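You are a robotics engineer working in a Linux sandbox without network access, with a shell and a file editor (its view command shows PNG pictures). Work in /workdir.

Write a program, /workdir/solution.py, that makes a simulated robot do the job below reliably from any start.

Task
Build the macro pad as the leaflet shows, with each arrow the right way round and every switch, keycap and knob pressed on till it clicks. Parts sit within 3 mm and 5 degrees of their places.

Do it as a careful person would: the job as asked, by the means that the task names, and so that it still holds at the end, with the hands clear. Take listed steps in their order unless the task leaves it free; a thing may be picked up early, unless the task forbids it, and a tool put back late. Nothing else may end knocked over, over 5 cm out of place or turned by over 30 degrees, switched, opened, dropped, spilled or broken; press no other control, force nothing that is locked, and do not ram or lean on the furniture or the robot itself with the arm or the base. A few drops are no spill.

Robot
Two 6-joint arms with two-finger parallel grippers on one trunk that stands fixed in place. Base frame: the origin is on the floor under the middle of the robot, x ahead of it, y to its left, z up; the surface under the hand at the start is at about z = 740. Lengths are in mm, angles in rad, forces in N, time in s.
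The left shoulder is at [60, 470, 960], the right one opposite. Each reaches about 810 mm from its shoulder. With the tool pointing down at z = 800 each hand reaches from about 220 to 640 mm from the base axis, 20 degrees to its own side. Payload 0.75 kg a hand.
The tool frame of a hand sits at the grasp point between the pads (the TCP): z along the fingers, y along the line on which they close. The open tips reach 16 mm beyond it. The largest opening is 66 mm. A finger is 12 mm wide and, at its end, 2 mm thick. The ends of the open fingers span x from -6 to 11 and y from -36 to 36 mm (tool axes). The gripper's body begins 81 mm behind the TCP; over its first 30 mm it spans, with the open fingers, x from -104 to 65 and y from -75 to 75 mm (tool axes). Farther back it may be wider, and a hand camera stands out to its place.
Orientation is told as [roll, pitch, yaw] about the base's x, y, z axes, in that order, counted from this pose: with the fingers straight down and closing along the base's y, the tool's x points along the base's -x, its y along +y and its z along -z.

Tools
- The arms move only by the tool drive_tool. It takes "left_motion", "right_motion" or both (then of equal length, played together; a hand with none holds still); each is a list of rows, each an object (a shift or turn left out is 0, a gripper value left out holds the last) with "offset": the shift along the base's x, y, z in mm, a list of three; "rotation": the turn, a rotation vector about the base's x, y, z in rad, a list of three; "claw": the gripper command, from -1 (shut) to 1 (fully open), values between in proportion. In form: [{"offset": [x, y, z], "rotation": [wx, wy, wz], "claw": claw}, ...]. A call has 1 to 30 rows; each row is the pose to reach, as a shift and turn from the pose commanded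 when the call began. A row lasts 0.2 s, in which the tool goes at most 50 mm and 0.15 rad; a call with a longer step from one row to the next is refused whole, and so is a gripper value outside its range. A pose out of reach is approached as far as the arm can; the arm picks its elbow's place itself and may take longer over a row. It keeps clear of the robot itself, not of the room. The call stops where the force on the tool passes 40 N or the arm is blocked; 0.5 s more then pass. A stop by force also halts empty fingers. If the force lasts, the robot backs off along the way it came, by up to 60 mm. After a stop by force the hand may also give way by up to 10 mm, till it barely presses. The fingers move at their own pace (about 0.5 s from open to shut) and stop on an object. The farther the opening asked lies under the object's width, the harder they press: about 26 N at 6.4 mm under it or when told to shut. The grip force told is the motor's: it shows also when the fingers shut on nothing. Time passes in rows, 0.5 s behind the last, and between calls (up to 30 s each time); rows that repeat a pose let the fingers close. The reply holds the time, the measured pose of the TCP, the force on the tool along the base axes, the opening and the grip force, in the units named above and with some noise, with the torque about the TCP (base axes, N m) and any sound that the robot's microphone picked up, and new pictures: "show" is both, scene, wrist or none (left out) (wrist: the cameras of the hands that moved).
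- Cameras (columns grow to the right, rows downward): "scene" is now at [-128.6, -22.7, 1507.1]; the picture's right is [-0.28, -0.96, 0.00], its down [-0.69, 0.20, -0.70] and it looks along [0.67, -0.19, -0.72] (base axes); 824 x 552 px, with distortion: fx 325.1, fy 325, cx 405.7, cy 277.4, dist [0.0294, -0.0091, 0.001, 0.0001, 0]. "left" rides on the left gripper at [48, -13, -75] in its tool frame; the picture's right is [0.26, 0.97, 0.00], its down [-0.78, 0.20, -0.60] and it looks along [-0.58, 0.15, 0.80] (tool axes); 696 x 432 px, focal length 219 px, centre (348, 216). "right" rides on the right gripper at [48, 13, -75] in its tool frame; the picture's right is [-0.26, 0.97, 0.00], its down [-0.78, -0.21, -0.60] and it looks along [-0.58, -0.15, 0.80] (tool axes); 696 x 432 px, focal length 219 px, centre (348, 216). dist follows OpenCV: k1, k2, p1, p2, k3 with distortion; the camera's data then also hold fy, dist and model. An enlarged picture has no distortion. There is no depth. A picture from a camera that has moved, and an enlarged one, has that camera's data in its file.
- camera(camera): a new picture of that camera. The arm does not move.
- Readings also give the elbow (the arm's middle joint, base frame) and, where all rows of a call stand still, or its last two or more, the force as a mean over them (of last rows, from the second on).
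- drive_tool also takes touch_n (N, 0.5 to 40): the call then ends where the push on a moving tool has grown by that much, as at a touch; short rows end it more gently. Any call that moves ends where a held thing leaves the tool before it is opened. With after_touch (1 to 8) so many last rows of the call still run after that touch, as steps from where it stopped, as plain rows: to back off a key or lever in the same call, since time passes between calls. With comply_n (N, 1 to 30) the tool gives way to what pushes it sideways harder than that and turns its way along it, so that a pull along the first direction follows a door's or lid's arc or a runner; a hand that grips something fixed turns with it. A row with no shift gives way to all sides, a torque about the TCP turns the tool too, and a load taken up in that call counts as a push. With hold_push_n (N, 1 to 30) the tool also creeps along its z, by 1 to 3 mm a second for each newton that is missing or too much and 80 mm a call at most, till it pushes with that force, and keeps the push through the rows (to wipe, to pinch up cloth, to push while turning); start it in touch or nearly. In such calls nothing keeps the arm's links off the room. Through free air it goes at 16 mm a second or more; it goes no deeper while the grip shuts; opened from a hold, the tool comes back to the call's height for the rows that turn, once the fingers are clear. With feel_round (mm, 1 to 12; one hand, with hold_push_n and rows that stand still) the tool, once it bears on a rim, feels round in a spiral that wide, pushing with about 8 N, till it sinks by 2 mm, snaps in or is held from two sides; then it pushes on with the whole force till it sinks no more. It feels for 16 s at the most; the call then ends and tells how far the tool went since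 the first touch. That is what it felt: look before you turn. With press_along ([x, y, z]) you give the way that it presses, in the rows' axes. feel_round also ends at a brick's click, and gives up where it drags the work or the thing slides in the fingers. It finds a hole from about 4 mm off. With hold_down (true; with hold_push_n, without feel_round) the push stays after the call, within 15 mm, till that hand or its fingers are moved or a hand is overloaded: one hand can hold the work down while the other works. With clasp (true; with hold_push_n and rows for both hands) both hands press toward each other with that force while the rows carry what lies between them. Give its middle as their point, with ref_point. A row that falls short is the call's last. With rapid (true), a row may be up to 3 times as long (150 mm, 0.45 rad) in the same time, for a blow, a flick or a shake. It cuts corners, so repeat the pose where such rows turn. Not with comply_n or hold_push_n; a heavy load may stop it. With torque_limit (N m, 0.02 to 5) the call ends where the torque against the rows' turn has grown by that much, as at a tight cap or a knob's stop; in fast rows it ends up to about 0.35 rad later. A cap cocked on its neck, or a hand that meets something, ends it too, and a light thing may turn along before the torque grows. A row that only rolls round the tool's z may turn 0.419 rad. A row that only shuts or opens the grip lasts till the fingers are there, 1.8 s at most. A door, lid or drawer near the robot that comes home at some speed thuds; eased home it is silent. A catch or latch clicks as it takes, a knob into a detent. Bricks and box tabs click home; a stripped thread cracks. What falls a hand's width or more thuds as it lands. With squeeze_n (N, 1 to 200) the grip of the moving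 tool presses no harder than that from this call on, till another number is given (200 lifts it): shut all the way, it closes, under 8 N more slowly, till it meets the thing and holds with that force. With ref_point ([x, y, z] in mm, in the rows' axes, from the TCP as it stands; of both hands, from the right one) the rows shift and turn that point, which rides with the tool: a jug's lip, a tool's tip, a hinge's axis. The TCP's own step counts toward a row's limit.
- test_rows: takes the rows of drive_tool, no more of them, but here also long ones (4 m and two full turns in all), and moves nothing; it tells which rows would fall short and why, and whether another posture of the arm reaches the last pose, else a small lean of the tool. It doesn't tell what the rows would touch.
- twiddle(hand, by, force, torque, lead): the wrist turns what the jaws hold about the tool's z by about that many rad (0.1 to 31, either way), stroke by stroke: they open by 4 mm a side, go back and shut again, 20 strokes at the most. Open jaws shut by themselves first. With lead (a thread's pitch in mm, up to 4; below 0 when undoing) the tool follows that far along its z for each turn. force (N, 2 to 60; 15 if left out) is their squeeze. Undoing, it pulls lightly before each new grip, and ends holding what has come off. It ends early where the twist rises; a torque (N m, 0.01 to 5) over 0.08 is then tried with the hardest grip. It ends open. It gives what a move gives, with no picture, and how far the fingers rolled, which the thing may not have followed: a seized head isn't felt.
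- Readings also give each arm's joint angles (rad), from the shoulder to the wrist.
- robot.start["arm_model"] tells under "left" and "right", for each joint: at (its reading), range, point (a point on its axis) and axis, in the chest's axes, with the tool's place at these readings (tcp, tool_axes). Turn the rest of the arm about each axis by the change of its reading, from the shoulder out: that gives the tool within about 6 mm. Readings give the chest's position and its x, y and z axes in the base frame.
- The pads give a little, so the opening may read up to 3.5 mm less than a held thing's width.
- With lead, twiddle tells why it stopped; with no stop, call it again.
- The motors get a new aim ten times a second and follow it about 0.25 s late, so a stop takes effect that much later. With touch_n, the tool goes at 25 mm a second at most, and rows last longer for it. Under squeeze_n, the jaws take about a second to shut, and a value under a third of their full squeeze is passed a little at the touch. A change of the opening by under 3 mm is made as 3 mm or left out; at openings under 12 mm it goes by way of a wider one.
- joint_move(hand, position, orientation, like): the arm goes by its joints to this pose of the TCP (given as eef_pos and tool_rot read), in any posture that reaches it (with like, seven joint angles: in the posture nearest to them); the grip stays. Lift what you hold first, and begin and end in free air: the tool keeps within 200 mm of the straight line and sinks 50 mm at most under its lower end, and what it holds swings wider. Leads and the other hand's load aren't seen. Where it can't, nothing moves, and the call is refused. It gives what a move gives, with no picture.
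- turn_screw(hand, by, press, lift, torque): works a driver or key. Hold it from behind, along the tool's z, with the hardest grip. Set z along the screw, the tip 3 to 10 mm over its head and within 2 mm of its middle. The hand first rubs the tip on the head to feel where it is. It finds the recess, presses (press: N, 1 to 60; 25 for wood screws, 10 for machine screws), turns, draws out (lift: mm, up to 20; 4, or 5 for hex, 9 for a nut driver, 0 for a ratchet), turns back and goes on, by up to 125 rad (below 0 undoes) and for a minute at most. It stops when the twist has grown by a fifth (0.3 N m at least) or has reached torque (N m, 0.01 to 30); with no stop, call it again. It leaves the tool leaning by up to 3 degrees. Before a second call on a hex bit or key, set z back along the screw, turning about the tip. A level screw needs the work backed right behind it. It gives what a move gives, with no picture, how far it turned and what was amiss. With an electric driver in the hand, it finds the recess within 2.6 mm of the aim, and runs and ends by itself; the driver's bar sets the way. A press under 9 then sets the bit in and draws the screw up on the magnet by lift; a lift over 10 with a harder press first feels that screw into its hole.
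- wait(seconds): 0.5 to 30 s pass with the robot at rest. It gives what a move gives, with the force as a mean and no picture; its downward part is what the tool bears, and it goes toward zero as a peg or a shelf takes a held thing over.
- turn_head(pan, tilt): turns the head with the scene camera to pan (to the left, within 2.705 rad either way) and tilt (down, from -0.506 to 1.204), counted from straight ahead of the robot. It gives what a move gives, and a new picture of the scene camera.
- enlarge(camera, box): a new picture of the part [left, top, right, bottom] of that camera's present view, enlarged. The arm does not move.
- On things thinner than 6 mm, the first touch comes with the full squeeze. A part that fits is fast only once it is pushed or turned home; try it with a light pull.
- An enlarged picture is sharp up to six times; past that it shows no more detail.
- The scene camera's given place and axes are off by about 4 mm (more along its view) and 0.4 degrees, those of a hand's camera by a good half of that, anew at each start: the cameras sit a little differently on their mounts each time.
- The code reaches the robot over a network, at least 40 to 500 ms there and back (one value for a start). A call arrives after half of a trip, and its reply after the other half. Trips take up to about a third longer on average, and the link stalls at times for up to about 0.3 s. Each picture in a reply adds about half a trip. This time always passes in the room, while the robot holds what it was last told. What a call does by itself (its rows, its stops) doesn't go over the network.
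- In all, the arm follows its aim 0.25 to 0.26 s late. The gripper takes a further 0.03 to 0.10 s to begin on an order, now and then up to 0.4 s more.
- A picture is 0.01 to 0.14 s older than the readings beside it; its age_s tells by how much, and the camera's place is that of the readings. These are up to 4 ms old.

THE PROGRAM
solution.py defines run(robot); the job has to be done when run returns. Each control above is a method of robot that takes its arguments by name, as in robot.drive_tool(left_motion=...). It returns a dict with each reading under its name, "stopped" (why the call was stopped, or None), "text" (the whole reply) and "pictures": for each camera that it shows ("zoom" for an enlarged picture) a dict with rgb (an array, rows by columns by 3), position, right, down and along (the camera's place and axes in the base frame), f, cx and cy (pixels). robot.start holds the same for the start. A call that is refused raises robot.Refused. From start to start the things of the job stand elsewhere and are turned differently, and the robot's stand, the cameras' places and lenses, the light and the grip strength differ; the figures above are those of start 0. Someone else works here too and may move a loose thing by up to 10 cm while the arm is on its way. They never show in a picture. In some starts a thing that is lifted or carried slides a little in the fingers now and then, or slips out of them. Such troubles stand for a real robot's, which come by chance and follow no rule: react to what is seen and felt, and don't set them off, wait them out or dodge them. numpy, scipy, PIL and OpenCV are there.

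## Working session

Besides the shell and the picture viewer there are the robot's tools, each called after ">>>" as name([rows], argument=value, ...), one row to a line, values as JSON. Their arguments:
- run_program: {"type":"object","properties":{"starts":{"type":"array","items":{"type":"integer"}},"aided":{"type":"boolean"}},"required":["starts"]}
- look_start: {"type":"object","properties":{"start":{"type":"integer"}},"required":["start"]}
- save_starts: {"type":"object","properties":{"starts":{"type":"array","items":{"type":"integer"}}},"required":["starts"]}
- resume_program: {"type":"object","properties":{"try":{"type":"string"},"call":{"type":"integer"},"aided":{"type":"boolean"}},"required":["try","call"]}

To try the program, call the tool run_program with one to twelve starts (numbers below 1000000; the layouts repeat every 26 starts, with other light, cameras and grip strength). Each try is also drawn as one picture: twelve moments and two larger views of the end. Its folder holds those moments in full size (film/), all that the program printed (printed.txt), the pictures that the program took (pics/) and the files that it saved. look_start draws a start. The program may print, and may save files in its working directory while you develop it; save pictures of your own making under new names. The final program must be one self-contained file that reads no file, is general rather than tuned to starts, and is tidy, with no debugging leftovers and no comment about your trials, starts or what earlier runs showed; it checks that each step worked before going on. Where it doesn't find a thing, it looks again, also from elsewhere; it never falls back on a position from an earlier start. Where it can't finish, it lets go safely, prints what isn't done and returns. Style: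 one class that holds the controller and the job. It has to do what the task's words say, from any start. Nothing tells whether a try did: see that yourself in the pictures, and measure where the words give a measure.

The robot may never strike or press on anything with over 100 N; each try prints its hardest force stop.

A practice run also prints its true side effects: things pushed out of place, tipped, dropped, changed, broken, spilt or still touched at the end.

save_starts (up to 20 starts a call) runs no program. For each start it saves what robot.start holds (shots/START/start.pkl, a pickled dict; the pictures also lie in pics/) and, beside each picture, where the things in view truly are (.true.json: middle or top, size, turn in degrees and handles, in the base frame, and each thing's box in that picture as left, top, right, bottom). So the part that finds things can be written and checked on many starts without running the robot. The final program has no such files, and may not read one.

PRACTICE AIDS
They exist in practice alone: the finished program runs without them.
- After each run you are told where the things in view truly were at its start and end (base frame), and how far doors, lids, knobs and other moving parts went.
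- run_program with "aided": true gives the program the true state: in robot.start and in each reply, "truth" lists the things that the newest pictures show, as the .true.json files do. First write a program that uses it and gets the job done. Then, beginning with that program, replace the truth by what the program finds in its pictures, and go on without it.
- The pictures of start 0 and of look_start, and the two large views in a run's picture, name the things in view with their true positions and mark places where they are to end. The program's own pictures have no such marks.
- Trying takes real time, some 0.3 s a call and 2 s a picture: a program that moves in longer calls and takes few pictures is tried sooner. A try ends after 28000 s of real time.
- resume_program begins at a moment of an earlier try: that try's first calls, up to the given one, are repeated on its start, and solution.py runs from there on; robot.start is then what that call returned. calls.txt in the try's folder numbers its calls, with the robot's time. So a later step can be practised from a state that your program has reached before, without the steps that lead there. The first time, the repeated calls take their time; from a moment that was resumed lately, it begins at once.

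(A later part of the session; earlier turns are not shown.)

```bash
cd /workdir && cat src/a_geom.py src/b_shapes.py
```

```text
"""Builds the macro pad of the leaflet: board, plate, six switches, six keycaps, two knobs.

Lengths are in mm, angles in rad. A pose is a 4 x 4 matrix. A part's frame has its origin in the middle of its
underside, x to the leaflet's right, y to the leaflet's back and z up.
"""
import itertools
from types import SimpleNamespace as Record

import cv2
import numpy as np
from scipy.spatial import ConvexHull
from scipy.spatial.transform import Rotation

TABLE = 740.0
UP = np.array([0.0, 0.0, 1.0])
DOWNWARD = np.diag([-1.0, 1.0, -1.0, 1.0])


# ---------------------------------------------------------------- poses

def pose(place=(0, 0, 0), turn=(0, 0, 0)):
    matrix = np.eye(4)
    matrix[:3, :3] = cv2.Rodrigues(np.asarray(turn, float))[0]
    matrix[:3, 3] = place
    return matrix


def flat(x, y, z, yaw=0.0):
    return pose((x, y, z), (0, 0, yaw))


def inverse(matrix):
    result = np.eye(4)
    result[:3, :3] = matrix[:3, :3].T
    result[:3, 3] = -matrix[:3, :3].T @ matrix[:3, 3]
    return result


def apply(matrix, points):
    return np.asarray(points, float) @ matrix[:3, :3].T + matrix[:3, 3]


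def turn_of(matrix):
    return Rotation.from_matrix(matrix[:3, :3]).as_rotvec()


def yaw_of(matrix):
    return np.arctan2(matrix[1, 0] - matrix[0, 1], matrix[0, 0] + matrix[1, 1])


def tilt_of(matrix):
    return np.arccos(np.clip(matrix[2, 2], -1, 1))


def gap(start, end):
    """Shift and turn, along the base axes, that lead from one pose to another."""
    return np.r_[end[:3, 3] - start[:3, 3], turn_of(end[:3, :3] @ start[:3, :3].T)]


def moved(matrix, step):
    """The pose after a shift and a turn about its own origin, both along the base axes."""
    result = pose(turn=step[3:] if len(step) > 3 else (0, 0, 0)) @ matrix
    result[:3, 3] = matrix[:3, 3] + step[:3]
    return result


def raised(matrix, height):
    return moved(matrix, height * UP)


def lever(offset):
    """Turns a small shift and turn of one point of a body into those of another point, this far away."""
    result = np.eye(6)
    result[:3, 3:] = np.cross(offset, np.eye(3))
    return result


def wrap(angle, period=2 * np.pi):
    return (angle + period / 2) % period - period / 2


def norm(vectors):
    return np.linalg.norm(vectors, axis=-1)


# ---------------------------------------------------------------- shapes of the parts and the fingers

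CAP_TINTS = {"red": (1.45, 0.0), "orange": (0.7, -1.0), "yellow": (0.17, -1.6),
             "green": (-0.75, -0.62), "blue": (-0.9, 0.6), "purple": (0.6, 0.95)}
CUE_WEIGHTS = {"white": (0, 0.3, 0.7), "dark": (-0.4, -0.4, -0.2), "light": (0.3, 0.3, 0.4), "stem": (1.4, -0.7, -0.7),
               "navy": (-1, 0, 1), "board": (-1, 1, 0), "stripe": (0.7, 0, 0.3), "gold": (0.5, 0.5, -1)}
CUES = ["any", *CUE_WEIGHTS, *CAP_TINTS]

CAP_MARKS = {"red": "dot", "orange": np.pi / 2, "yellow": "square", "green": np.pi, "blue": -np.pi / 2, "purple": 0.0}
KEY_SPOTS = [(x, y) for y in (13.5, -13.5) for x in (-46.0, -21.0, 4.0)]
KNOB_SPOTS = {"gold": (40.0, 13.5), "silver": (40.0, -13.5)}
CASE_FLOOR, CASE_RIM = 11.9, 20.6
FINGERTIP = 16.0


def rectangle(width, depth, z, x=0.0, y=0.0):
    return np.array([[x + sx * width / 2, y + sy * depth / 2, z] for sx, sy in ((-1, -1), (1, -1), (1, 1), (-1, 1))])


def block(width, depth, bottom, top, x=0.0, y=0.0):
    return np.r_[rectangle(width, depth, bottom, x, y), rectangle(width, depth, top, x, y)]


def circle(radius, z, x=0.0, y=0.0, count=32):
    angles = np.arange(count) * 2 * np.pi / count
    return np.c_[x + radius * np.cos(angles), y + radius * np.sin(angles), np.full(count, z)]


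def rounded(width, radius, z):
    angles = np.arange(4)[:, None] * np.pi / 2 + np.linspace(0, np.pi / 2, 4)
    middles = (width / 2 - radius) * np.array([[1, 1], [-1, 1], [-1, -1], [1, -1]])
    rim = middles[:, None] + radius * np.stack([np.cos(angles), np.sin(angles)], -1)
    return np.c_[rim.reshape(-1, 2), np.full(16, z)]


def planes_of(corners, margin=-0.12):
    planes = np.unique(ConvexHull(corners).equations.round(4), axis=0)
    return planes - [0, 0, 0, margin]


def make_shape(solids=(), outlines=(), loops=(), strokes=()):
    """Solids screen what is behind them; outlines of convex bodies, closed loops and open strokes are the edges."""
    corners, lines, hulls = [], [], []
    for kind, items in (("outline", outlines), ("loop", loops), ("stroke", strokes)):
        for points, cue in items:
            members = np.arange(len(points)) + len(corners)
            corners.extend(points)
            if kind == "outline":
                hulls.append((members, CUES.index(cue)))
            else:
                pairs = list(zip(members, np.roll(members, -1)))
                lines.extend((a, b, CUES.index(cue)) for a, b in (pairs if kind == "loop" else pairs[:-1]))
    return Record(corners=np.array(corners, float), lines=np.array(lines, int).reshape(-1, 3), outlines=hulls,
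                  solids=[planes_of(points) for points in solids])


def plate_shape():
    body = block(124, 56, 0, 5)
    holes = [rectangle(14.5, 14.5, 5, *spot) for spot in KEY_SPOTS]
    holes += [rectangle(14, 14, 5, *spot) for spot in KNOB_SPOTS.values()]
    return make_shape([body], [], [(body[4:], "white")] + [(hole[::-1], "white") for hole in holes])


def board_shape():
    body = block(124, 56, 0, 2)
    cans = [block(12, 12, 2, 7, *spot) for spot in KNOB_SPOTS.values()]
    shafts = [np.r_[circle(3, 2, *spot, 12), circle(3, 18.6, *spot, 12)] for spot in KNOB_SPOTS.values()]
    return make_shape([body] + cans + shafts, [(body, "board")] + [(shaft, "any") for shaft in shafts],
                      [(rectangle(14, 14, 2, *spot), "stripe") for spot in KEY_SPOTS]
                      + [(can[4:], "any") for can in cans] + [(shaft[12:], "any") for shaft in shafts])


def case_shape():
    long, wide, x, y, bevel, notch = 69.3, 35.3, 62.3, 28.3, 2.0, 15.0
    floor, rim, low = CASE_FLOOR, CASE_RIM, CASE_RIM - bevel
    bar = block(59.4, 4.5, 0, floor, 0, -wide - 2.25)
    solids = [block(2 * long, 2 * wide, 0, floor), bar]
    lines = []
    strokes = [([[notch, wide, floor], [-notch, wide, floor]], "navy"),
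               ([[-notch, -wide, floor], [notch, -wide, floor]], "navy")]
    for sx in (1, -1):
        end = ((long, floor), (long, rim), (x + bevel, rim), (x, low), (x, floor))
        side = ((wide, floor), (wide, rim), (y + bevel, rim), (y, low), (y, floor))
        solids.append(np.array([[sx * a, b, z] for b in (-wide, wide) for a, z in end]))
        lines += [[[sx * a, -b, z], [sx * a, b, z]] for (a, z), (b, _) in zip(end[1:], side[1:])]
        strokes.append((sx * np.array([[long, -wide, 0], [long, wide, 0], [-long, wide, 0]]), "dark"))
        for sy in (1, -1):
            solids.append(np.array([[sx * a, sy * b, z] for a in (notch, long) for b, z in side]))
            lines += [[[sx * notch, sy * b, z] for b, z in side], [[sx * long, sy * wide, z] for z in (0, rim)]]
            lines += [[[sx * notch, sy * b, z], [sx * a, sy * b, z]]
                      for a, b, z in ((long, wide, rim), (x, y, low), (x, y, floor))]
    return make_shape(solids, [(bar, "gold")], [], strokes + [(line, "any") for line in lines])


def switch_shape():
    foot = np.r_[rounded(14, 0.5, 0), rounded(14, 0.5, 5)]
    flange = block(15.6, 15.6, 5, 6)
    housing = np.r_[rounded(13.5, 1, 6), rounded(13.5, 1, 10.5), rounded(12.9, 0.7, 11.2), rounded(11.5, 0.05, 11.5)]
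    stem = [block(4, 1.2, 11.5, 15.4), block(1.2, 4, 11.5, 15.4)]
    return make_shape([foot, flange, housing] + stem,
                      [(foot, "dark"), (flange, "dark"), (housing, "any")] + [(bar, "stem") for bar in stem])


def cap_shape(colour):
    top, mark = 11.2, CAP_MARKS[colour]
    body = np.r_[rounded(18, 2.4, 0), rounded(18, 2.4, 2), rounded(15.8, 2.4, top - 0.9), rounded(14, 1.5, top)]
    if mark == "dot":
        loop = (circle(3.3, top), "white")
    elif mark == "square":
        loop = (rectangle(6.4, 6.4, top), "dark")
    else:
        loop = (apply(flat(0, 0, top, mark), [[4, 0, 0], [-4, 4.4, 0], [-4, -4.4, 0]]), "white")
    return make_shape([body], [(body, colour)], [loop])


def knob_shape():
    body = np.r_[circle(9.5, 0), circle(9.5, 14.9), circle(9.3, 15.4), circle(8.8, 15.6)]
    return make_shape([body], [(body, "any")], [(body[-32:], "any")])


def finger_points(points, side, opening):
    """Points of a finger, given as x, depth behind its tip's gripping edge and z, in the tool frame."""
    return np.asarray(points, float) * [1, side, 1] + [0, side * opening / 2, 0]


def fingertips_shape(opening):
    rim = [[-8.4, 2.0, -4], [-1.4, 0, 16], [8.5, 0, 16], [8.5, 1.4, 16], [12.7, 10.1, -4]]
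    return make_shape(strokes=[(finger_points(rim, side, opening), "any") for side in (1, -1)])


def finger_solids(opening, margin):
    wedge = [[x, depth, z] for z, xs, depths in ((16, (-1.4, 8.5), (0, 1.4)), (-39, (-20.6, 20), (5.5, 24)))
             for x in xs for depth in depths]
    root = [[x, depth, z] for x, z in ((-24, -39), (20, -39), (27, -45), (28, -54), (20, -90), (-18, -90))
            for depth in (6.2, 27)]
    return [planes_of(finger_points(part, side, opening), margin) for side in (1, -1) for part in (wedge, root)]
```

```bash
cd /workdir && cat src/c_fit.py src/d_arm.py
```

```text
# ---------------------------------------------------------------- pictures and edge fitting

def view_of(picture):
    frame = np.eye(4)
    frame[:3, :3] = Rotation.from_matrix(np.c_[picture["right"], picture["down"], picture["along"]]).as_matrix()
    frame[:3, 3] = picture["position"]
    return Record(rgb=np.asarray(picture["rgb"]), frame=frame, f=float(picture["f"]),
                  middle=np.array([picture["cx"], picture["cy"]]) - 0.5, cues={}, screens=[])


def project(view, points):
    local = (np.asarray(points, float) - view.frame[:3, 3]) @ view.frame[:3, :3]
    return view.f * local[..., :2] / np.maximum(local[..., 2:], 1.0) + view.middle


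def rays(view, pixels):
    pixels = np.asarray(pixels, float)
    return np.concatenate([(pixels - view.middle) / view.f, np.ones_like(pixels[..., :1])], -1) @ view.frame[:3, :3].T


def on_level(view, pixels, height):
    ray = rays(view, pixels)
    return view.frame[:3, 3] + ray * ((height - view.frame[2, 3]) / np.minimum(ray[..., 2:], -1e-3))


def inside(view, pixels, margin=0):
    rows, columns = view.rgb.shape[:2]
    return np.all((pixels >= margin) & (pixels <= [columns - 1 - margin, rows - 1 - margin]), axis=-1)


def hidden(points, eye, solids):
    """Which points are screened from the eye by one of the convex solids (given by their planes)."""
    result = np.zeros(len(points), bool)
    for planes in solids:
        start = points @ planes[:, :3].T + planes[:, 3]
        slope = (planes[:, :3] @ eye + planes[:, 3]) - start
        cross = -start / np.where(np.abs(slope) < 1e-9, 1e-9, slope)
        enter = np.where(slope < 0, cross, 0).max(1)
        leave = np.where(slope >= 0, cross, 1).min(1)
        result |= np.maximum(enter, 0) < leave
    return result


def placed(solids, frame):
    back = inverse(frame)
    return [planes @ back for planes in solids]


def edge_points(view, shape, frame, spacing):
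    """Visible points on a shape's edges, about `spacing` pixels apart; an edge's cue is higher on its left."""
    world = apply(frame, shape.corners)
    pixels = project(view, world)
    chains = [(shape.lines[:, :2], shape.lines[:, 2])] if len(shape.lines) else []
    for members, cue in shape.outlines:
        ring = members[cv2.convexHull(pixels[members].astype(np.float32), clockwise=True, returnPoints=False)[:, 0]]
        chains.append((np.c_[ring, np.roll(ring, -1)], np.full(len(ring), cue)))
    ends, cues = (np.concatenate(column) for column in zip(*chains))
    along = pixels[ends[:, 1]] - pixels[ends[:, 0]]
    length = np.minimum(norm(along), 2000)
    total = np.cumsum(length)
    marks = np.arange(spacing / 2, total[-1], spacing)
    which = np.searchsorted(total, marks)
    share = 1 - (total[which] - marks) / length[which]
    ends, cues, along = ends[which], cues[which], along[which]
    local = shape.corners[ends[:, 0]] * (1 - share[:, None]) + shape.corners[ends[:, 1]] * share[:, None]
    world = apply(frame, local)
    eye = view.frame[:3, 3]
    keep = inside(view, project(view, world), 3) & ((world - eye) @ view.frame[:3, 2] > 20)
    keep[keep] = ~hidden(local[keep], apply(inverse(frame), eye), shape.solids)
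    keep[keep] = ~hidden(world[keep], eye, view.screens)
    normal = np.c_[along[:, 1], -along[:, 0]] / norm(along)[:, None]
    return Record(local=local[keep], normal=normal[keep], cues=cues[keep], ends=ends[keep], share=share[keep])


def cue_image(view, cue, blur):
    """The picture as one cue sees it, in logarithmic units so that the light's strength drops out."""
    name = "any" if CUES[cue] == "any" else CUES[cue]
    if (name, blur) not in view.cues:
        smooth = cv2.GaussianBlur(view.rgb.astype(np.float32), (0, 0), blur)
        view.cues[name, blur] = cue_value(name, np.log(smooth + 14))
    return view.cues[name, blur]


def cue_value(name, logs):
    if name == "any":
        return logs
    if name in CAP_TINTS:
        tint = np.stack([logs[..., 0] - logs[..., 1], logs[..., 2] - logs[..., 1]], -1)
        return -np.minimum(norm(tint - np.float32(CAP_TINTS[name])), 0.9)
    return logs @ np.float32(CUE_WEIGHTS[name])


def responses(view, pixels, normal, cues, offsets, blur):
    """Edge strength at the given offsets along each point's normal."""
    result = np.zeros((len(pixels), len(offsets)), np.float32)
    tangent = np.c_[-normal[:, 1], normal[:, 0]]
    half = max(1.0, blur)
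    for cue in np.unique(cues):
        group = cues == cue
        image = cue_image(view, cue, blur)

        def profile(shift):
            line = pixels[group, None] + (offsets + shift)[None, :, None] * normal[group, None]
            spots = [(line + side * tangent[group, None]).astype(np.float32) for side in (-1.5 * half, 0, 1.5 * half)]
            return sum(cv2.remap(image, spot, None, cv2.INTER_LINEAR, borderMode=cv2.BORDER_REPLICATE)
                       for spot in spots) / 3

        if CUES[cue] == "stripe":
            wide = 1.5 * half + 1
            result[group] = profile(0) - np.maximum(profile(wide), profile(-wide))
        elif CUES[cue] == "any":
            result[group] = 0.6 * norm(profile(half) - profile(-half))
        else:
            result[group] = profile(half) - profile(-half)
    return result


def find_edges(view, shape, frame, reach, spacing):
    """For each visible edge point, the four best edges of the picture within `reach` pixels along its normal."""
    points = edge_points(view, shape, frame, spacing)
    points.pixels = project(view, apply(frame, points.local))
    blur = 0.8 if reach < 7 else 1.5
    step = blur / 1.6
    offsets = step * np.arange(-int(reach / step) - 1, int(reach / step) + 2)
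    strength = responses(view, points.pixels, points.normal, points.cues, offsets, blur)
    before, here, after = strength[:, :-2], strength[:, 1:-1], strength[:, 2:]
    peaks = np.where((here >= before) & (here > after) & (here > 0.02), here, 0)
    fine = offsets[1:-1] + step * 0.5 * (after - before) / np.maximum(2 * here - before - after, 1e-6)
    best = np.argsort(-peaks, axis=1)[:, :4]
    peaks = np.take_along_axis(peaks, best, 1)
    points.offsets = np.where(peaks > 0, np.take_along_axis(fine, best, 1), 99.0)
    points.merit = peaks / (peaks + 0.08) * np.sqrt(peaks / np.maximum(peaks[:, :1], 1e-6))
    return points


def match(view, points, frame, width):
    """Distance of each point to the edge that suits it best, and a weight that fades with that distance."""
    shift = np.sum((project(view, apply(frame, points.local)) - points.pixels) * points.normal, 1)
    misses = points.offsets - shift[:, None]
    weights = points.merit / (1 + (misses / width) ** 2) ** 2
    best = np.argmax(weights, 1)[:, None]
    return np.take_along_axis(misses, best, 1)[:, 0], np.take_along_axis(weights, best, 1)[:, 0]


def pixel_slopes(view, points, frame):
    """How each point moves along its normal with a shift and a turn of the frame."""
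    world = apply(frame, points.local)
    local = (world - view.frame[:3, 3]) @ view.frame[:3, :3]
    depth = local[:, 2:]
    slope = np.c_[points.normal, -np.sum(points.normal * local[:, :2] / depth, 1)] * view.f / depth
    slope = slope @ view.frame[:3, :3].T
    return np.c_[slope, np.cross(world - frame[:3, 3], slope)]


def fit(views, shape, start, spread, reaches=(12, 6, 3), prior=None):
    """Refines a pose on the edges in some views. `spread` is the prior's covariance, or its six deviations."""
    spread = np.asarray(spread, float)
    stiffness = np.linalg.inv(spread) if spread.ndim == 2 else np.diag(spread ** -2.0)
    prior = start if prior is None else prior
    frame, system = start, stiffness
    for reach in reaches:
        found = [find_edges(view, shape, frame, reach, 4.0) for view in views]
        for width in np.geomspace(reach / 2, max(reach / 5, 0.9), 5):
            system, pull = stiffness.copy(), stiffness @ gap(frame, prior)
            for view, points in zip(views, found):
                miss, weight = match(view, points, frame, width)
                slopes = pixel_slopes(view, points, frame)
                weighted = slopes.T * (weight / (4 + 2 * width ** 2))
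                system += weighted @ slopes
                pull += weighted @ miss
            frame = moved(frame, np.linalg.solve(system, pull))
    weights = np.concatenate([match(view, points, frame, 2.0)[1] for view, points in zip(views, found)])
    return Record(frame=frame, score=float(weights.mean()) if len(weights) > 12 else 0.0, count=len(weights),
                  firmness=system - stiffness, pull=stiffness @ gap(prior, frame))


def search(view, shape, starts, reach, coarse=3, keep=3):
    """Slides the edges of each starting pose over the picture; gives the best few poses, shifted sideways."""
    small = shrunk(view, coarse)
    span = int(reach / coarse) + 1
    size = 2 * span + 1
    results = []
    for start in starts:
        points = edge_points(small, shape, start, 3.0)
        if len(points.cues) < 12:
            continue
        pixels = np.rint(project(small, apply(start, points.local))).astype(int)
        sectors = np.rint(np.arctan2(points.normal[:, 1], points.normal[:, 0]) * 8 / np.pi).astype(int) % 16
        votes = np.zeros((size, size), np.float32)
        for (column, row), cue, sector in zip(pixels, points.cues, sectors):
            votes += edge_map(small, cue, sector, span)[row:row + size, column:column + size]
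        _, top, _, spot = cv2.minMaxLoc(votes)
        depth = (start[:3, 3] - view.frame[:3, 3]) @ view.frame[:3, 2]
        shift = view.frame[:3, :2] @ (np.array(spot) - span) * depth / small.f
        results.append((top / (len(pixels) + 10), moved(start, shift)))
    return [frame for _, frame in sorted(results, key=lambda result: -result[0])[:keep]]


def shrunk(view, factor):
    if ("shrunk", factor) not in view.cues:
        rgb = cv2.resize(view.rgb, None, fx=1 / factor, fy=1 / factor, interpolation=cv2.INTER_AREA)
        view.cues["shrunk", factor] = Record(rgb=rgb, frame=view.frame, f=view.f / factor, cues={},
                                             middle=(view.middle + 0.5) / factor - 0.5)
    small = view.cues["shrunk", factor]
    small.screens = view.screens
    return small


def edge_map(view, cue, sector, border):
    """How well each pixel suits an edge of this cue whose normal points into one of 16 sectors."""
    key = ("map", cue, sector, border)
    if key not in view.cues:
        image = cue_image(view, cue, 0.7)
        right, down = np.cos(sector * np.pi / 8), np.sin(sector * np.pi / 8)
        slope_right, slope_down = (cv2.Sobel(image, cv2.CV_32F, *order) / 4 for order in ((1, 0), (0, 1)))
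        across, along = right * slope_right + down * slope_down, right * slope_down - down * slope_right
        if CUES[cue] == "any":
            strength = 0.6 * (norm(across) - norm(along))
        elif CUES[cue] == "stripe":
            strength = 2 * (image - cv2.GaussianBlur(image, (0, 0), 2))
        else:
            strength = across - np.abs(along)
        strength = np.maximum(strength, 0)
        merit = cv2.GaussianBlur(cv2.dilate(strength / (strength + 0.15), np.ones((2, 2))), (0, 0), 0.7)
        view.cues[key] = np.pad(merit.astype(np.float32), border)
    return view.cues[key]


# ---------------------------------------------------------------- the arms' kinematics

def arm_of(model, chest):
    """The six joints of an arm in the base frame, with the tool's pose at the model's joint angles."""
    used = [index for index, (low, high) in enumerate(model["range"]) if high > low]
    points, axes = apply(chest, model["point"])[used], np.array(model["axis"])[used] @ chest[:3, :3].T
    tool = np.eye(4)
    tool[:3, :3] = Rotation.from_matrix(np.array(model["tool_axes"]).T).as_matrix()
    tool[:3, 3] = model["tcp"]
    tool = chest @ tool
    links = norm(np.diff([points[1], points[2], points[4], tool[:3, 3]], axis=0))
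    arm = Record(points=points, axes=axes / norm(axes)[:, None], tool=tool, shoulder=points[1], links=links,
                 at=np.array(model["at"])[used], limits=np.array(model["range"])[used])
    arm.zero = arm.at[:5] - bends(arm, tool)
    return arm


def chain(arm, angles):
    """The tool's pose at these joint angles, and its shift and turn per radian of each joint."""
    frame, points, axes = np.eye(4), [], []
    for point, axis, angle in zip(arm.points, arm.axes, angles - arm.at):
        points.append(apply(frame, point))
        axes.append(frame[:3, :3] @ axis)
        turn = pose(turn=axis * angle)
        turn[:3, 3] = point - turn[:3, :3] @ point
        frame = frame @ turn
    tool = frame @ arm.tool
    return tool, np.c_[np.cross(axes, tool[:3, 3] - points), axes].T


def wrist_of(arm, tool):
    """The wrist's middle as seen from the shoulder."""
    return tool[:3, 3] - arm.links[2] * tool[:3, 2] - arm.shoulder


def bends(arm, tool):
    """The first five joint angles, up to constants, from the triangle of shoulder, elbow and wrist."""
    upper, lower, _ = arm.links
    wrist = wrist_of(arm, tool)
    span = min(norm(wrist), upper + lower - 1)
    bearing, slope = np.arctan2(wrist[1], wrist[0]), np.arcsin(wrist[2] / norm(wrist))
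    rise = slope + np.arccos((upper ** 2 + span ** 2 - lower ** 2) / (2 * upper * span))
    fall = slope - np.arccos((lower ** 2 + span ** 2 - upper ** 2) / (2 * lower * span))
    ahead, left, up = tool[:3, 2] @ (flat(0, 0, 0, bearing) @ pose(turn=(0, -fall, 0)))[:3, :3]
    side = np.sign(arm.axes[0, 2])
    return np.array([side * bearing, -rise, rise - fall, side * np.arctan2(left, -up), np.arccos(np.clip(ahead, -1, 1))])


def solve(arm, tool):
    """The joint angles for a pose of the tool, with the elbow up."""
    angles = np.r_[bends(arm, tool) + arm.zero, 0.0]
    reached, slopes = chain(arm, angles)
    angles[5] = gap(reached, tool)[3:] @ slopes[3:, 5]
    scale = np.array([1, 1, 1, 200, 200, 200.0])
    for _ in range(2):
        reached, slopes = chain(arm, angles)
        slopes = slopes * scale[:, None]
        step = np.linalg.solve(slopes.T @ slopes + 4 * np.eye(6), slopes.T @ (gap(reached, tool) * scale))
        angles = angles + np.clip(step, -0.02, 0.02)
    return angles
```

```bash
cd /workdir && cat src/f_core.py
```

```text
# ---------------------------------------------------------------- the controller and the job

STIFFNESS = np.array([45.0, 260.0, 230.0, 13.0, 120.0, 10.0]) * 1000
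SAG = np.array([0.0, 0.018, 0.014, 0.025, 0.0, 0.0])
FRICTION = np.array([0.0015, 0.007, 0.007, 0.0015, 0.004, 0.0025])
LOAD_FRICTION = np.array([0.0, 0.007, 0.001, 0.0, 0.0, 0.0])
ARM_DOUBT = np.array([0.012, 0.02, 0.02, 0.04, 0.04, 0.07, 0.01, 0.01, 1.2])
HEAD_DOUBT = np.array([4, 4, 4, 0.007, 0.007, 0.007])
SIGHT_DOUBT = np.diag(np.array([0.35, 0.35, 0.35, 0.004, 0.004, 0.002]) ** 2)


class MacroPadBuilder:
    def __init__(self, robot):
        self.robot = robot
        self.errors, self.doubt, self.things = np.zeros(0), np.zeros((0, 0)), []
        start = robot.start
        chest = pose(start["chest position"], turn_of(np.array(start["chest axes"]).T))
        self.head = Record(name="scene", slot=self.new_slot(HEAD_DOUBT))
        self.hands = [Record(name=name, arm=arm_of(start["arm_model"][name], chest), slot=self.new_slot(ARM_DOUBT),
                             lag=np.zeros(6), slip=np.zeros(6), load=None) for name in ("left", "right")]
        self.read(start)
        for hand in self.hands:
            hand.told_mount = hand.mount = inverse(hand.reading) @ view_of(start["pictures"][hand.name]).frame

    # ------------------------------------------------------------ what the robot believes

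    def new_slot(self, deviations):
        slot = slice(len(self.errors), len(self.errors) + len(deviations))
        self.errors, self.doubt = np.pad(self.errors, (0, len(deviations))), np.pad(self.doubt, (0, len(deviations)))
        self.doubt[slot, slot] = np.diag(np.square(deviations))
        return slot

    def new_thing(self, name, kind, shape):
        thing = Record(name=name, kind=kind, shape=shape, frame=None, slot=self.new_slot(np.ones(6)))
        self.things.append(thing)
        return thing

    def believe(self, thing, frame, deviations):
        thing.frame = frame
        self.doubt[thing.slot, :] = self.doubt[:, thing.slot] = 0
        self.loosen(thing, deviations)

    def loosen(self, thing, deviations):
        self.doubt[thing.slot, thing.slot] += np.diag(np.square(deviations))

    def read(self, reply):
        for hand in self.hands:
            turn = Rotation.from_euler("xyz", reply[hand.name + "_tool_rot"]).as_rotvec()
            hand.reading = pose(reply[hand.name + "_eef_pos"], turn) @ DOWNWARD
            hand.angles = solve(hand.arm, hand.reading)
            hand.opening = reply[hand.name + "_opening"]
            hand.force = np.array(reply[hand.name + "_contact_force"])
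            hand.joints = list(reply[hand.name + "_joint angles"])
        return reply

    def joint_effect(self, hand, angles):
        """How the arm's errors (six offsets, two sags under its weight, the hand's length) bend its joints."""
        effect = np.eye(6, 9)
        effect[[1, 2], [6, 7]] = chain(hand.arm, angles)[1][2, 1:3] / 500
        return effect

    def true_tool(self, hand, angles):
        """Where the tool truly is at these joint readings, and how that depends on the arm's errors."""
        effect, errors = self.joint_effect(hand, angles), self.errors[hand.slot]
        tool, slopes = chain(hand.arm, angles + effect @ errors)
        slopes = slopes @ effect
        slopes[:3, 8] = tool[:3, 2]
        return tool @ flat(0, 0, errors[8]), slopes

    def tool(self, hand):
        return self.true_tool(hand, hand.angles)[0]

    def angles_for(self, hand, tool):
        errors = self.errors[hand.slot]
        angles = solve(hand.arm, tool @ flat(0, 0, -errors[8]))
        return angles - self.joint_effect(hand, angles) @ errors

    def place_view(self, view):
        """Gives a view its camera's true pose and that pose's dependence on the errors."""
        if view.eye is self.head:
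            view.frame, view.slopes = moved(view.told, self.errors[self.head.slot]), np.eye(6)
        else:
            view.tool, slopes = self.true_tool(view.eye, solve(view.eye.arm, view.told @ inverse(view.eye.told_mount)))
            view.frame = view.tool @ view.eye.mount
            view.slopes = lever(view.frame[:3, 3] - view.tool[:3, 3]) @ slopes

    def sight_slopes(self, view, thing):
        slopes = np.zeros((6, len(self.errors)))
        slopes[:, thing.slot] = np.eye(6)
        slopes[:, view.eye.slot] = -lever(thing.frame[:3, 3] - view.frame[:3, 3]) @ view.slopes
        return slopes

    def sight_doubt(self, view, thing):
        slopes = self.sight_slopes(view, thing)
        return slopes @ self.doubt @ slopes.T + SIGHT_DOUBT

    def learn(self, view, thing, found):
        """Iterated Kalman update of the cameras' errors and of all poses with one sighting."""
        seen, total = inverse(view.frame) @ found.frame, np.zeros(len(self.errors))
        for _ in range(3):
            slopes = self.sight_slopes(view, thing)
            mix = np.eye(6) + found.firmness @ self.sight_doubt(view, thing)
            gain = self.doubt @ slopes.T @ np.linalg.inv(mix)
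            step = gain @ (found.firmness @ (gap(thing.frame, view.frame @ seen) + slopes @ total) + found.pull) - total
            total += step
            self.errors += step
            for other in self.things:
                if other.frame is not None:
                    other.frame = moved(other.frame, step[other.slot])
            self.place_view(view)
        self.doubt -= gain @ found.firmness @ slopes @ self.doubt
        self.doubt = (self.doubt + self.doubt.T) / 2
        thing.frame = view.frame @ seen

    # ------------------------------------------------------------ looking

    def look(self, hand, points, margin=12.0):
        """An enlarged picture of a hand's camera that takes in these points with a margin (mm)."""
        camera = Record(frame=self.tool(hand) @ hand.mount, f=219.0, middle=np.array([348.0, 216.0]))
        size = 2 * camera.middle
        pixels = np.clip(project(camera, points), 0, size)
        border = margin * camera.f / norm(np.mean(points, 0) - camera.frame[:3, 3])
        half = size / 2 * np.clip(np.max((np.ptp(pixels, axis=0) + 2 * border) / size), 1 / 6, 0.99)
        middle = np.clip((pixels.min(0) + pixels.max(0)) / 2, half, size - half)
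        box = np.rint(np.r_[middle - half, middle + half]).astype(int).tolist()
        view = view_of(self.robot.enlarge(camera=hand.name, box=box)["pictures"]["zoom"])
        view.eye, view.told = hand, view.frame
        self.place_view(view)
        view.screens = placed(finger_solids(hand.opening, 0.8), view.tool)
        return view

    def find_fingers(self, hand):
        """Measures where the hand's camera sits, from the open fingertips in its picture."""
        shape = fingertips_shape(hand.opening)
        view = self.look(hand, apply(self.tool(hand), shape.corners), 5)
        view.frame, view.screens = hand.mount, []
        starts = search(view, shape, [flat(0, 0, z) for z in (-4, 0, 4)], 45, coarse=2)
        found = max((fit([view], shape, start, [4, 4, 4, 0.005, 0.005, 0.005]) for start in starts),
                    key=lambda result: result.score)
        if found.score > 0.55:
            hand.mount = inverse(found.frame) @ hand.mount
        return found.score > 0.55

    def match_in(self, view, shape, frame, doubt):
        """The best fit of a shape near a pose that is known within a covariance."""
        deviations = np.sqrt(np.diag(doubt))
        scale = view.f / norm(frame[:3, 3] - view.frame[:3, 3])
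        reach = min(3 * norm(deviations[:3]) * scale, 240)
        radius = norm(shape.corners).max()
        step = max(7 / (radius * scale), 0.04)
        turns = step * np.arange(-int(min(2.5 * deviations[5], 0.8) / step), int(min(2.5 * deviations[5], 0.8) / step) + 1)
        starts = [frame]
        if reach > 12 or len(turns) > 1:
            starts += search(view, shape, [moved(frame, np.r_[0, 0, 0, 0, 0, turn]) for turn in turns], reach,
                             coarse=3 if scale * radius > 45 else 2)
        results = [fit([view], shape, start, 2 * doubt, (18, 9, 5, 3), frame) for start in starts]
        return max(results, key=lambda result: result.score)

    def locate(self, view, thing, least=0.42):
        found = self.match_in(view, thing.shape, thing.frame, self.sight_doubt(view, thing))
        if found.score >= least:
            self.learn(view, thing, found)
        return found.score >= least

    # ------------------------------------------------------------ moving

    def command(self, hand):
        """The pose to ask for so that the joints come to their planned angles in spite of weight and friction."""
        levers = -chain(hand.arm, hand.plan)[1][2] / 500
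        friction = hand.slip * (FRICTION + LOAD_FRICTION * np.abs(levers))
        return chain(hand.arm, hand.plan - SAG * levers + friction + hand.lag)[0]

    def reset_aim(self, hand):
        """Sets the commanded pose outright, since rows only tell changes to it."""
        hand.plan = hand.angles
        hand.aim = self.command(hand)
        turn = Rotation.from_matrix((hand.aim @ DOWNWARD)[:3, :3]).as_euler("xyz")
        self.read(self.robot.joint_move(hand=hand.name, position=hand.aim[:3, 3].tolist(), orientation=turn.tolist(),
                                        like=hand.joints))

    def drive(self, hand, stops, opening=None, pace=32.0, **options):
        """Leads a hand through postures (joint angles), in rows of at most `pace` mm; gives the last reply."""
        aims = []
        for stop in stops:
            last = hand.plan
            speeds = np.array([chain(hand.arm, last + share * (stop - last))[1] @ (stop - last) for share in (0, 0.5, 1)])
            count = int(max(norm(speeds[:, :3]).max() / pace, norm(speeds[:, 3:]).max() / 0.095)) + 1
            for hand.plan in np.linspace(last, stop, count + 1)[1:]:
                hand.slip = np.clip(hand.slip + (stop - last) / count / 0.001, -1, 1)
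                aims.append(self.command(hand))
        while aims:
            origin, rows = hand.aim, []
            while aims and len(rows) < 30 and (not rows or norm(rows[-1]["rotation"]) < 1.6):
                step = gap(hand.aim, aims[0])
                excess = max(norm(step[:3]) / 49, norm(step[3:]) / 0.145)
                hand.aim = aims.pop(0) if excess <= 1 else moved(hand.aim, step / np.ceil(excess))
                step = gap(origin, hand.aim)
                rows.append({"offset": step[:3].tolist(), "rotation": step[3:].tolist()})
            if opening is not None:
                rows[0]["claw"] = opening / 33 - 1
            reply = self.read(self.robot.drive_tool(**{hand.name + "_motion": rows}, **options))
            if reply["stopped"]:
                hand.plan, hand.aim = hand.angles, hand.reading
                break
        return reply

    def travel(self, hand, *tools, opening=None):
        stops = [self.angles_for(hand, tool) for tool in tools]
        return self.drive(hand, stops + stops[-1:] * 2, opening)

    def grip(self, hand, opening, **options):
        return self.drive(hand, [hand.plan] * 3, opening, **options)

    def bearing(self, hand, tool, force):
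        """The posture to aim for so that the tool, held back at this pose, exerts a force."""
        angles = self.angles_for(hand, tool)
        return angles + np.asarray(force, float) @ chain(hand.arm, angles)[1][:3] / STIFFNESS

    def descend(self, hand, goal, height=12.0):
        """Comes down on a pose so that every joint slides the same way each time; gives the joints' miss."""
        target = self.angles_for(hand, goal)
        above = self.angles_for(hand, raised(goal, height)) - target
        slack = np.where(above < -0.001, -1, 1) * np.maximum([0.002, 0, 0.007, 0.003, 0, 0.003] - np.abs(above), 0)
        self.drive(hand, [target + share * (above + slack) for share in (1, 1, 0.55, 0.2, 0, 0, 0)])
        return target - hand.angles

    def settle(self, hand, goal, sideways=0.7, upright=1.5, tries=6, height=12.0):
        for attempt in range(tries):
            miss = self.descend(hand, goal, height)
            error = gap(goal, self.tool(hand))
            if norm(error[:2]) < sideways and abs(error[2]) < upright and norm(error[3:]) < 0.015:
                return True
            hand.lag = hand.lag + 0.6 * np.clip(miss, -0.015, 0.015)
        return False
```

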